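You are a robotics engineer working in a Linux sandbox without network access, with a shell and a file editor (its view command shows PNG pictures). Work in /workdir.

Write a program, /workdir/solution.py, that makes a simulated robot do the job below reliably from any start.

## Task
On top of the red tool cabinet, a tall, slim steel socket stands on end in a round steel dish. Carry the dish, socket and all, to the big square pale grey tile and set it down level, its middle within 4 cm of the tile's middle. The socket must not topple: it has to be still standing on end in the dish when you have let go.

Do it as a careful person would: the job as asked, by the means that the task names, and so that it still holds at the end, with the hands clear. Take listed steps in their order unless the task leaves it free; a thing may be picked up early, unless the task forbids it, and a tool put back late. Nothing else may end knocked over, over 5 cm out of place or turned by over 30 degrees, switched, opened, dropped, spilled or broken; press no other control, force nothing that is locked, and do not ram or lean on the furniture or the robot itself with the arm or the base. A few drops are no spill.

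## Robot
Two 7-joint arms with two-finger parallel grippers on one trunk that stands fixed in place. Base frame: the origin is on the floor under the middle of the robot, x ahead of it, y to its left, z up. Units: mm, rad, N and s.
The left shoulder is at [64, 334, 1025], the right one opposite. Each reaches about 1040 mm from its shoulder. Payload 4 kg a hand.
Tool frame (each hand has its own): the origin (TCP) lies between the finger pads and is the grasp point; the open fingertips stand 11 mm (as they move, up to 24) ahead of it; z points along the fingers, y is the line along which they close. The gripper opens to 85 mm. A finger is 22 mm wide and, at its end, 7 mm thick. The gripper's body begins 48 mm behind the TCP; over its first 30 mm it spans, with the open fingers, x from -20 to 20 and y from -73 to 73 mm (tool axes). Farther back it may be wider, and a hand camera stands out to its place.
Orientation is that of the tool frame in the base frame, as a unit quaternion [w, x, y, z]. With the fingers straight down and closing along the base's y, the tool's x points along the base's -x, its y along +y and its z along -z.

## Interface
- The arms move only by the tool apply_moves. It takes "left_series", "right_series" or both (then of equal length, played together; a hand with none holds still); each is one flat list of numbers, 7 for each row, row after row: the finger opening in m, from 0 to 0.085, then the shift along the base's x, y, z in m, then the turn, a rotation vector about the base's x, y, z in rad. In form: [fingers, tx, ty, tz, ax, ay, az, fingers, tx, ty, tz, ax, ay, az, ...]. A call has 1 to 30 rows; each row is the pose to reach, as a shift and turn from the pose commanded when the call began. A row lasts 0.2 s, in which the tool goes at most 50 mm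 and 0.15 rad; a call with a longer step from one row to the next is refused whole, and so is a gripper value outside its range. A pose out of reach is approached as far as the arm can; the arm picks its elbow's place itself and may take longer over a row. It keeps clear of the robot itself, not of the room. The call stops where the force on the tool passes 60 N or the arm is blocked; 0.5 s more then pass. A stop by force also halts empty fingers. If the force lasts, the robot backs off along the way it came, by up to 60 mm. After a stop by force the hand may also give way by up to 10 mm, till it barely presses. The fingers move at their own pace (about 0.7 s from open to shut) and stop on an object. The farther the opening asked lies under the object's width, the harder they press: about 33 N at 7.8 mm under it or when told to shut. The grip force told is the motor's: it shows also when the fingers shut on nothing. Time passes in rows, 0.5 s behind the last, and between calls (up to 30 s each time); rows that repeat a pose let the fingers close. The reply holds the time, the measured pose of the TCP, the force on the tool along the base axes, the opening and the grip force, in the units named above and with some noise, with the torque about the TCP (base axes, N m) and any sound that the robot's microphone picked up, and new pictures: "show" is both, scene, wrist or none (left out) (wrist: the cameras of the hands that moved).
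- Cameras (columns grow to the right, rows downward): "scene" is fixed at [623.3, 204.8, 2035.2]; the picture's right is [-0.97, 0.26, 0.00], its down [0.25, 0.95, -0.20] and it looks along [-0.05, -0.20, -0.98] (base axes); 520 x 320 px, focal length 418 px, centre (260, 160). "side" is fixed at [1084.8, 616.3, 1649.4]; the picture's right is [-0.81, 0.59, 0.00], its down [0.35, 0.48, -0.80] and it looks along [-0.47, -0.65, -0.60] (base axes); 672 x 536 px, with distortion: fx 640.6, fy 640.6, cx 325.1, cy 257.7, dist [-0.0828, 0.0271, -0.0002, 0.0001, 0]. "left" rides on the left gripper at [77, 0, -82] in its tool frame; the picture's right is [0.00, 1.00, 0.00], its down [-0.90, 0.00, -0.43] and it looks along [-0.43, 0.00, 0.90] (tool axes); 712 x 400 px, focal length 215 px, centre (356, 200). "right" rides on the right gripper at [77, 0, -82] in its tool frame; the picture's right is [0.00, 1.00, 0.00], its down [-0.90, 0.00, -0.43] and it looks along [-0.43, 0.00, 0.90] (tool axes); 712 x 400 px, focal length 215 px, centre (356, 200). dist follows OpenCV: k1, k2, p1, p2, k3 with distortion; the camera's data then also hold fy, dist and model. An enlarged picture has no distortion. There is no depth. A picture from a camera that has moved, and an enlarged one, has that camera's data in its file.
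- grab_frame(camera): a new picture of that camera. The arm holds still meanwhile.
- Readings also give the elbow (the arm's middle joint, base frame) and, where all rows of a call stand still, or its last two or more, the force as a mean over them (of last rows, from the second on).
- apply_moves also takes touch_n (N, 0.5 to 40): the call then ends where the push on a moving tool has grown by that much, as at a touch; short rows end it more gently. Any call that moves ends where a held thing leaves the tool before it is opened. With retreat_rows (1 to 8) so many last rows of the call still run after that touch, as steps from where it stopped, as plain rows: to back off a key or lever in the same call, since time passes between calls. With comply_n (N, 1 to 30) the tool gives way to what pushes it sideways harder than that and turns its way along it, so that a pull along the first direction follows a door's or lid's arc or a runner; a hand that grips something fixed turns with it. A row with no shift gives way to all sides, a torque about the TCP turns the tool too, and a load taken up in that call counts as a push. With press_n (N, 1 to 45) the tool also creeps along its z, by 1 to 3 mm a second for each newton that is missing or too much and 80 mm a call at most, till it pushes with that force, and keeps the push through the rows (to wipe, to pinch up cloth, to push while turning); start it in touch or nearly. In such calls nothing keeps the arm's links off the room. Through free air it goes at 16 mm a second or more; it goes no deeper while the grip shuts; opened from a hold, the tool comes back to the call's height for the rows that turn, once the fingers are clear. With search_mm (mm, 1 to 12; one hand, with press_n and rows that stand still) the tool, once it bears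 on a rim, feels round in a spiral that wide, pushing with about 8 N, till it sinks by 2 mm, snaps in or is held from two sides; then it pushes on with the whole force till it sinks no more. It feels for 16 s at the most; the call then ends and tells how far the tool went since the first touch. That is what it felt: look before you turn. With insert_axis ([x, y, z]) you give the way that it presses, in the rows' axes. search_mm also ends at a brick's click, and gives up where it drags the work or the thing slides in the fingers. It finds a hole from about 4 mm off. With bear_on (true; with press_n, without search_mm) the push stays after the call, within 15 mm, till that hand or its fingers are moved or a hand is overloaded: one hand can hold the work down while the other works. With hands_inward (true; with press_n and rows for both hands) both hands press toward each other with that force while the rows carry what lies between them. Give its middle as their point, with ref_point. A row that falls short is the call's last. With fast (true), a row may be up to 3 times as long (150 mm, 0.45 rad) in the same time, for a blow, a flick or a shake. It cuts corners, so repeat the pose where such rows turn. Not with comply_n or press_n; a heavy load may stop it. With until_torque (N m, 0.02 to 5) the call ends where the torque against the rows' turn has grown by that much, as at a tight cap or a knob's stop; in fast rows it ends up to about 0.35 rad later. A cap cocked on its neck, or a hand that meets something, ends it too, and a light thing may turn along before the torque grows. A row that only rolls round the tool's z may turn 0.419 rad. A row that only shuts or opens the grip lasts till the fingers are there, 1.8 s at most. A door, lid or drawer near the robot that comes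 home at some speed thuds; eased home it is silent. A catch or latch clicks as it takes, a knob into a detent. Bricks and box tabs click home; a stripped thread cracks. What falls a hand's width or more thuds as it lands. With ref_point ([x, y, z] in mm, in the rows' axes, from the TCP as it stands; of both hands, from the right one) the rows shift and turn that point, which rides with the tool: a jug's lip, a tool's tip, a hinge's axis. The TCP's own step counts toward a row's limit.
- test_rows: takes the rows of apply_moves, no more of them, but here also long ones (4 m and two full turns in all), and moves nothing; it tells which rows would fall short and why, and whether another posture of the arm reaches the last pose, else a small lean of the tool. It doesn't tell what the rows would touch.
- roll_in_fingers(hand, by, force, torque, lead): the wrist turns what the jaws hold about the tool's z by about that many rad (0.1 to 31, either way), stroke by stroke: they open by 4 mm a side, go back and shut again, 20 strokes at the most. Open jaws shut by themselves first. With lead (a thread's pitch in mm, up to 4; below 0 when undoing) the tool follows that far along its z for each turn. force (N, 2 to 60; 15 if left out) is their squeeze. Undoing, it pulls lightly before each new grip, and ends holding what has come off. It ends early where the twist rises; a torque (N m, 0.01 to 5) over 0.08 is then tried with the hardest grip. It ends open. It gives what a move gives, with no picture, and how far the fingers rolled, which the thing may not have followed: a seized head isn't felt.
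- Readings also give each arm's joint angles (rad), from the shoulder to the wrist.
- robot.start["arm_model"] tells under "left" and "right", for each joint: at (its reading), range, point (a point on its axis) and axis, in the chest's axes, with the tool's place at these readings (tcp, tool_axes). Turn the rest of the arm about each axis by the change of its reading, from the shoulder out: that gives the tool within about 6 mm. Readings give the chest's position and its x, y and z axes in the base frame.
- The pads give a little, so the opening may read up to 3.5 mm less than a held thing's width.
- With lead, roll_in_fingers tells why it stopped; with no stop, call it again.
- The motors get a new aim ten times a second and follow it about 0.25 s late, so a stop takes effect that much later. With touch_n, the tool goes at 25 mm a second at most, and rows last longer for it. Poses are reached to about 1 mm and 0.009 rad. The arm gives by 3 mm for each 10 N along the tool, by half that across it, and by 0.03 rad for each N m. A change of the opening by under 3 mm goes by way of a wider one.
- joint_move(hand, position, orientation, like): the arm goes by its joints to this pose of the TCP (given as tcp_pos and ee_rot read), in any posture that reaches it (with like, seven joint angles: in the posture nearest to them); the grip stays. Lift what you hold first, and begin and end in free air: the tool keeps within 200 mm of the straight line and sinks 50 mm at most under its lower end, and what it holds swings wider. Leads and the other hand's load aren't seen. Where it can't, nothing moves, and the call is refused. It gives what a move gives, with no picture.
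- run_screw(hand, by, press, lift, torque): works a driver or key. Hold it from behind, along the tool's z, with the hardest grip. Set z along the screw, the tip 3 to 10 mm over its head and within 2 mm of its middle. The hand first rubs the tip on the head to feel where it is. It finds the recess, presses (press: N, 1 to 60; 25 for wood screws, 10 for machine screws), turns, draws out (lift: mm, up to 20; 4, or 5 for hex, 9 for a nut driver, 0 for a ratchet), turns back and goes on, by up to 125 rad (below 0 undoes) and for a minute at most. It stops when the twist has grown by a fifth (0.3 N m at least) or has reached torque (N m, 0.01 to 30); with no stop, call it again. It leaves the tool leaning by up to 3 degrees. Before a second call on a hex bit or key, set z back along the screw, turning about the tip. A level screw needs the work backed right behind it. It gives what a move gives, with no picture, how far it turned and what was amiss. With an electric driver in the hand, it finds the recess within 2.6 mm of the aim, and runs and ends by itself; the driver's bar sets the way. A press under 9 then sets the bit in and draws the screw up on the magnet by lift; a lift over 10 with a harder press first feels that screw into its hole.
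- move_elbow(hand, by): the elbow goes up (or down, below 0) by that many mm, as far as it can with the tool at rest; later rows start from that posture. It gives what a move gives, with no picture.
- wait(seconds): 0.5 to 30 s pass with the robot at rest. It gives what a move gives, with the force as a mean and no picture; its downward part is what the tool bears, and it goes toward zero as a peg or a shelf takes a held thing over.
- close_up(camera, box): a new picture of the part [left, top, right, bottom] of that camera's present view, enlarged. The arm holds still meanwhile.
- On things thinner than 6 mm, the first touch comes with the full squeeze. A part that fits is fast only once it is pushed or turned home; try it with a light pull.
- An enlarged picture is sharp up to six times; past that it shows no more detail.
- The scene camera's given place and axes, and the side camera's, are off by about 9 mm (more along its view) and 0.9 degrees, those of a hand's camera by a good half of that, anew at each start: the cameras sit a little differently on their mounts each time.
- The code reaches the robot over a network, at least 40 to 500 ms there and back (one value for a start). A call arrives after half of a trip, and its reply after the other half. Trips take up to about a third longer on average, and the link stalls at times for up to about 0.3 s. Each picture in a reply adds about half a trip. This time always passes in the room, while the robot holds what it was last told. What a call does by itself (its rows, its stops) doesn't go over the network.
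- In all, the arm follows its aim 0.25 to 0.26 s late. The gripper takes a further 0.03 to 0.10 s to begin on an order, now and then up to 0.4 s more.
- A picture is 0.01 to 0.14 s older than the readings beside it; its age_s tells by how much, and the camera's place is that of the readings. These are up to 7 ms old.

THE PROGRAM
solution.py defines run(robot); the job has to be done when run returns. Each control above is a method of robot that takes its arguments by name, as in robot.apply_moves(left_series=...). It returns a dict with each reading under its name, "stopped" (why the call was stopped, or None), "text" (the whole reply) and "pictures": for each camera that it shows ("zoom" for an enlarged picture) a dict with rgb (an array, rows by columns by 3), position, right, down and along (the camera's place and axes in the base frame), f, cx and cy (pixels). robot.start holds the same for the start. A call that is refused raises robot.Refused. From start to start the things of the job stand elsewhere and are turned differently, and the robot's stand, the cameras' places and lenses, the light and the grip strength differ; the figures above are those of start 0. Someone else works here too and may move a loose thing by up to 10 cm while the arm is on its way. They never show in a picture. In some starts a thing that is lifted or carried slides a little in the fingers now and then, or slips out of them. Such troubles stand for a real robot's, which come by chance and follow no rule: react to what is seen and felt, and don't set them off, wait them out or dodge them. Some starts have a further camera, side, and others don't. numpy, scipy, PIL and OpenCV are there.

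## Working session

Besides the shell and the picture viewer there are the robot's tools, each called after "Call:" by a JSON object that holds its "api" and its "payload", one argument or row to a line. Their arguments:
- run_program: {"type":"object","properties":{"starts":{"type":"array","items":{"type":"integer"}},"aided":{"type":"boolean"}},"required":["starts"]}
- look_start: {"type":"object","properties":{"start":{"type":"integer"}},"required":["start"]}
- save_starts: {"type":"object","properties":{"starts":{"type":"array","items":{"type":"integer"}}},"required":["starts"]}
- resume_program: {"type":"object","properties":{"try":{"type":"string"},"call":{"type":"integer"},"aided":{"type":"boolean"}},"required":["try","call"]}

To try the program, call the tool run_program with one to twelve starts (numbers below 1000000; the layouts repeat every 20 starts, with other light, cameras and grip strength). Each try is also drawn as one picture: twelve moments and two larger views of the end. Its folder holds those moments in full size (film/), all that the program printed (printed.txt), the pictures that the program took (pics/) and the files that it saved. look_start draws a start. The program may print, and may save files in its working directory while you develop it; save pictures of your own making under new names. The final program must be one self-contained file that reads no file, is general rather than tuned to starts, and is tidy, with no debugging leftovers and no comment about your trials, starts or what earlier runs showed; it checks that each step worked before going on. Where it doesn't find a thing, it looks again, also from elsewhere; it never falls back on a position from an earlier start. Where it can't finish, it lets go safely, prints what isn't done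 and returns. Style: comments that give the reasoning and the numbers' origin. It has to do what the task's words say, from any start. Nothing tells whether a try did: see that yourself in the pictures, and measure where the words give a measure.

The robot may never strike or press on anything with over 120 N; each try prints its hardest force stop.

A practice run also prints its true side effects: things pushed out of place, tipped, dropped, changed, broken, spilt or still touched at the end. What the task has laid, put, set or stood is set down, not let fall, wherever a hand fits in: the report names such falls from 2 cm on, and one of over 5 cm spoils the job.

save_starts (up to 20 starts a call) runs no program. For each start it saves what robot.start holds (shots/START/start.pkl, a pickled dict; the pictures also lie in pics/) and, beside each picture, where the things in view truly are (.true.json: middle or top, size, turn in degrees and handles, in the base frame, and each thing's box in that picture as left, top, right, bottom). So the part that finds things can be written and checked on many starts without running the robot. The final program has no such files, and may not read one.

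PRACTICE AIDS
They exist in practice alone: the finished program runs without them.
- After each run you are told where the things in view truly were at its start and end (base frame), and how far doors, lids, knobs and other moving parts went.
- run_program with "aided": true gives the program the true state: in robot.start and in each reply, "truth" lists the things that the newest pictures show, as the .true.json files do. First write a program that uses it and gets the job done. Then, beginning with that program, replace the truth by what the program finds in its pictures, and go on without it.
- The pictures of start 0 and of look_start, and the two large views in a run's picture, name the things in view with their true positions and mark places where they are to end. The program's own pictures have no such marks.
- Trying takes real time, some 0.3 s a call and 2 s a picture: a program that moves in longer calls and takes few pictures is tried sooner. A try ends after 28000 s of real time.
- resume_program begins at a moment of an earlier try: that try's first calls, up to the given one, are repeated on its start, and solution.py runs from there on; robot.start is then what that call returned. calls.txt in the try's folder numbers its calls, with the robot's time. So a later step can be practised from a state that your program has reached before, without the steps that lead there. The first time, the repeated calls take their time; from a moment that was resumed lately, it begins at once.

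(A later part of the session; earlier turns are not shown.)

View /tmp/m113.png

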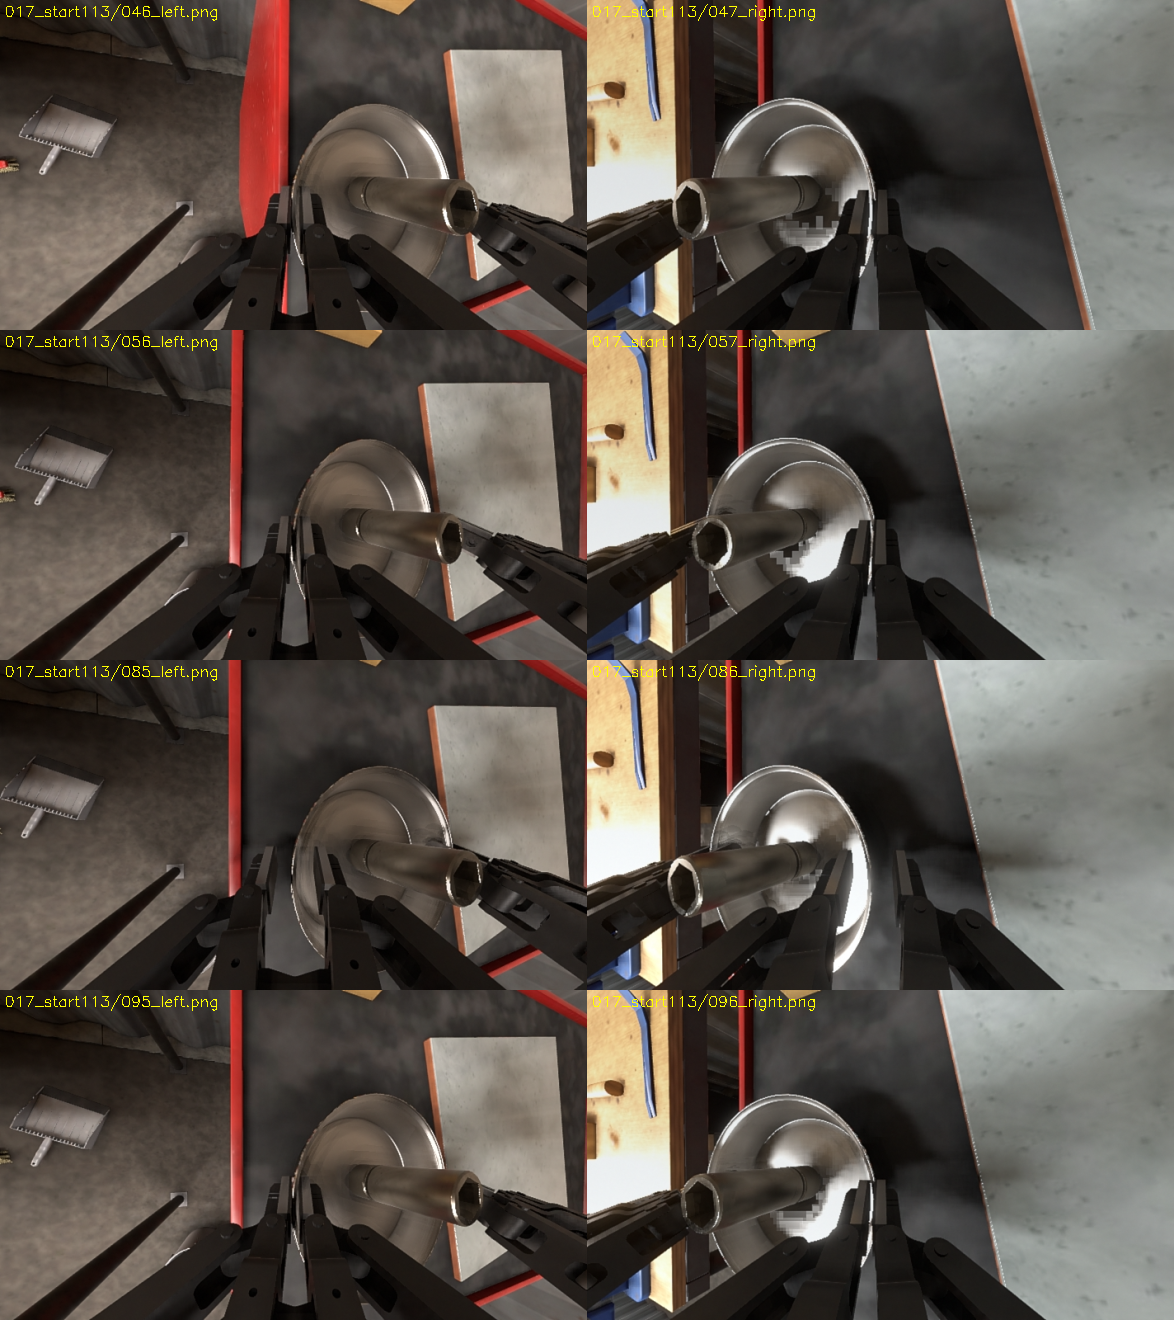

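```bash
cd /workdir && A=runs/016_start102/pics; B=runs/016_start105/pics; C=runs/017_start115/pics
python - <<'E'
import cv2, numpy as np
A='runs/016_start102/pics';B='runs/016_start105/pics';C='runs/017_start115/pics'
rows=[(A,'041','060','065','042','061','066'),(B,'034','044','049','035','045','050'),(C,'044','049','054','045','050','055'),(C,'091','128','133','092','129','134')]
out=[]
for r in rows:
    ims=[]
    for k,n in enumerate(r[1:]):
        h='left' if k<3 else 'right'
        im=cv2.imread(f'{r[0]}/{n}_{h}.png')
        im=im[90:370,300:620] if h=='left' else im[90:370,92:412]
        im=im.copy(); cv2.putText(im,f'{r[0][14:17]} {n} {h}',(4,16),0,0.55,(0,255,255),1)
        ims.append(im)
    out.append(np.hstack(ims))
cv2.imwrite('/tmp/m_other.png',np.vstack(out))
E
cat runs/016_start102/pics/041_left.json; echo; sed -n 300,445p solution.py
```

```text
{"position": [571.7, 236.3, 1113.7], "right": [-0.0132, -0.9422, 0.3346], "down": [-0.9997, 0.0184, 0.0125], "along": [-0.018, -0.3345, -0.9422], "f": 214.8, "cx": 356.0, "cy": 200.0, "age_s": 0.051}
def fit_mounts(sightings, dish):
    """The dish place and the hand cameras' mounts that explain the rim's edges in all views.

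    Also gives the misfit of the worst view, in pixels.
    """
    def unpack(x):
        return dish + (*x[:3], 0, 0), dict(zip(HANDS, x[3:].reshape(2, 6) * MOUNT_DOUBT))

    def misfits(x):
        pose, mounts = unpack(x)
        points = circle(pose)[0]
        return [edges.misfit(points, mounts[edges.view.camera]) for edges in sightings]

    # An edge is good to half a pixel; the mounts' doubt is weighed against that.
    solved = least_squares(lambda x: np.concatenate(misfits(x) + [0.5 * x[3:]]), np.zeros(15),
                           loss="soft_l1", f_scale=0.5)
    return (*unpack(solved.x), max(np.median(np.abs(part)) for part in misfits(solved.x)))


# ---------------------------------------------------------------- moving

def tool_axes(hand, heading, lean, slant):
    """A tool that points down, leans ahead along `heading` and slants in from the hand's side.

    Its camera is then in front, and its fingers close across the heading.
    """
    down = np.diag([1.0, -1.0, -1.0])
    return turn(UP * heading) @ turn([-SIDE[hand] * slant, 0, 0]) @ turn([0, -lean, 0]) @ down


def raised(pose, height):
    """A tool pose lifted in the plane of its pads, so that a wall stays midway between them."""
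    position, axes = pose
    way = UP - axes[2, 1] * axes[:, 1]
    return position + way * height / way[2], axes


def grip_pose(hand, dish, heading, lean):
    """Pads along the wall, their lowest corner GRIP_DEPTH down it, on a diameter of the dish."""
    axes = tool_axes(hand, heading, lean, WALL_SLANT)
    down_the_wall = tool_axes(hand, heading, 0, WALL_SLANT)[:, 2]
    corner = turn(UP * heading) @ (0, SIDE[hand] * GRIP_RADIUS, 0) + GRIP_DEPTH * down_the_wall
    tilt = turn(tilt_of(dish))
    return dish[:3] + tilt @ (corner - axes @ (-FINGER_HALF_WIDTH, 0, TIP_AHEAD)), tilt @ axes


class Arms:
    """Both arms, always moved in one call so that they stay in step."""

    def __init__(self, robot):
        self.robot, self.reading = robot, robot.start
        self.opening = dict.fromkeys(HANDS, 85.0)

    def pose(self, hand):
        w, x, y, z = self.reading[hand + "_ee_rot"]
        return np.array(self.reading[hand + "_tcp_pos"], float), Rotation.from_quat([x, y, z, w]).as_matrix()

    def width(self, hand):
        return self.reading[hand + "_grip_width"]

    def holding(self):
        """The hands that are shut on something: the wall reads 2.5 mm or more, nothing reads 0."""
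        return [hand for hand in HANDS if self.opening[hand] < 10 and self.width(hand) > 1.2]

    def firm(self, hand):
        return hand in self.holding() and self.reading[hand + "_finger_force"] > FIRM_GRIP

    def feel(self):
        """Fresh readings, with the force as a mean; a picture comes without any."""
        self.reading = self.robot.wait(seconds=0.6)

    def load(self):
        """The weight on both hands together, in N; dish and socket weigh about 4."""
        self.feel()
        return -sum(self.reading[hand + "_contact_force"][2] for hand in HANDS)

    def strain(self, hand, pose):
        """How far a pose puts the wrist outside the zone where the arm moves freely; below 0 in it.

        Within a forearm's length of the shoulder's plumb line the upper arm tips backward. From
        there it can come forward the other way round, with its first joint close to the stop.
        """
        shoulder = self.robot.start["chest position"] + SHOULDER * (1, SIDE[hand], 1)
        wrist = pose[0] - WRIST_TO_TCP * pose[1][:, 2] - shoulder
        return max(np.linalg.norm(wrist) - STRETCH, FOREARM - np.linalg.norm(wrist[:2]))

    def miss(self, targets):
        return max(np.linalg.norm(self.pose(hand)[0] - position) for hand, (position, _) in targets.items())

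    def move(self, targets, speed, **options):
        """Go straight to {hand: (position, axes)}, easing in and out; gives why it stopped, if so."""
        ways, seconds = {}, 0.0
        for hand in HANDS:
            position, axes = self.pose(hand)
            goal, goal_axes = targets.get(hand, (position, axes))
            shift, spin = goal - position, Rotation.from_matrix(goal_axes @ axes.T).as_rotvec()
            ways[hand] = np.r_[shift / 1000, spin]
            seconds = max(seconds, np.linalg.norm(shift) / speed, np.linalg.norm(spin) / TURN_SPEED)
        count = int(np.clip(np.ceil(seconds / ROW_TIME), 2, 30))
        shares = (1 - np.cos(np.pi * np.arange(1, count + 1) / count)) / 2
        series = {hand + "_series": [float(number) for share in shares
                                     for number in (self.opening[hand] / 1000, *(share * ways[hand]))]
                  for hand in HANDS}
        self.reading = self.robot.apply_moves(**series, **options)
        return self.reading["stopped"]

    def travel(self, targets):
        """A move through free air, where nothing should be met."""
        stopped = self.move(targets, TRAVEL_SPEED)
        if stopped:
            raise Unfinished(f"an arm met something on its way ({stopped})")

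    def set_fingers(self, opening, hands=HANDS):
        self.opening.update(dict.fromkeys(hands, opening))
        self.move({}, TRAVEL_SPEED)


# ---------------------------------------------------------------- the job

class Job:
    def __init__(self, robot):
        self.robot, self.arms = robot, Arms(robot)
        self.mounts = dict.fromkeys((*HANDS, "scene", "side"), np.zeros(6))
        self.dish = self.tile = None

    def carry_out(self):
        self.turn_cameras_forward()
        self.survey()
        self.calibrate()
        for _ in range(8):      # each slide or slip takes one more grip
            self.grip()
            self.carry()
            self.let_go()
            if self.placed():
                self.inspect()
                if self.placed():
                    return
        raise Unfinished("the dish kept slipping and is not at the tile's middle")

    def placed(self):
        return (np.linalg.norm(self.dish[:2] - self.tile[:2]) < TOLERANCE
                and np.linalg.norm(tilt_of(self.dish)) < LEVEL)

    def surface_under(self, place, radius=0.0):
        """The height of the tile if it comes within `radius` of the place, else of the mat."""
        return self.tile[2] - (TILE_THICKNESS if edge_distance(self.tile, place) > radius else 0)
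```

View /tmp/m_other.png

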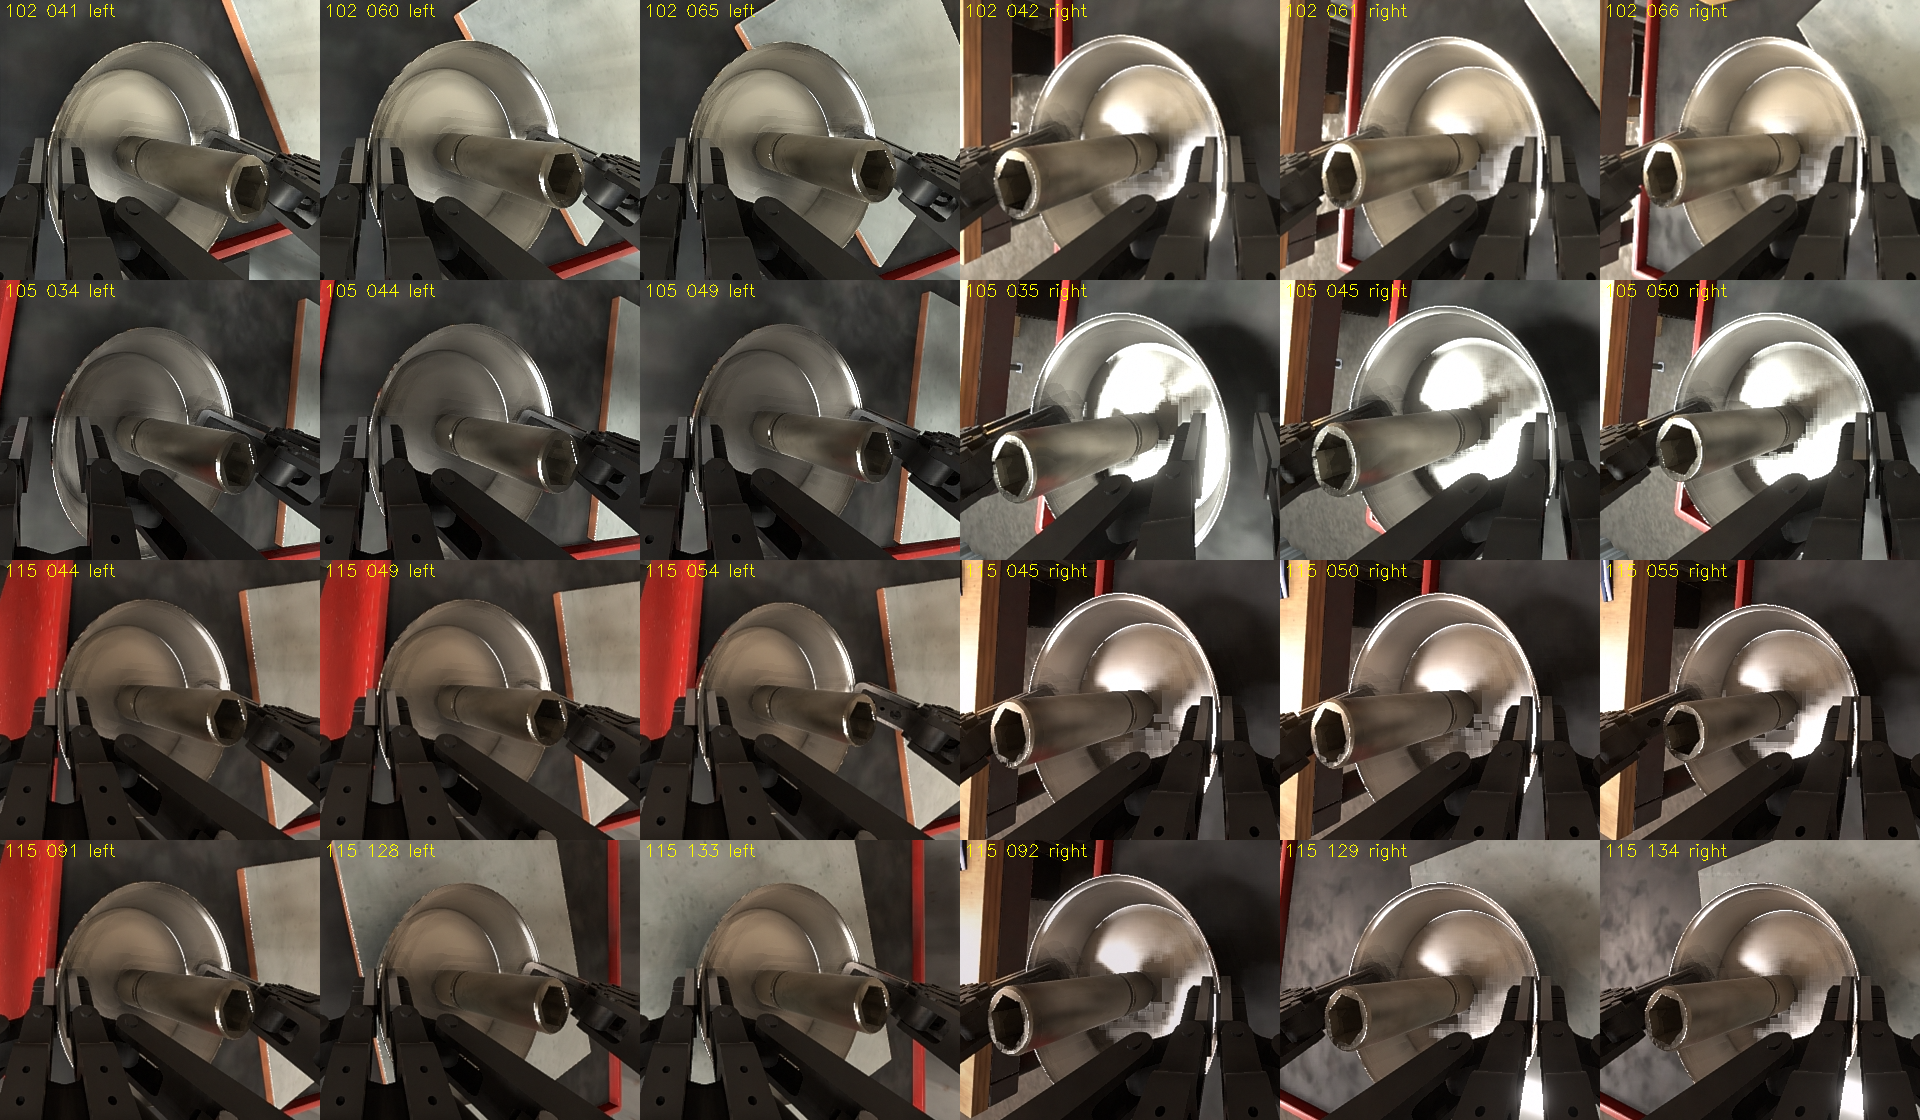

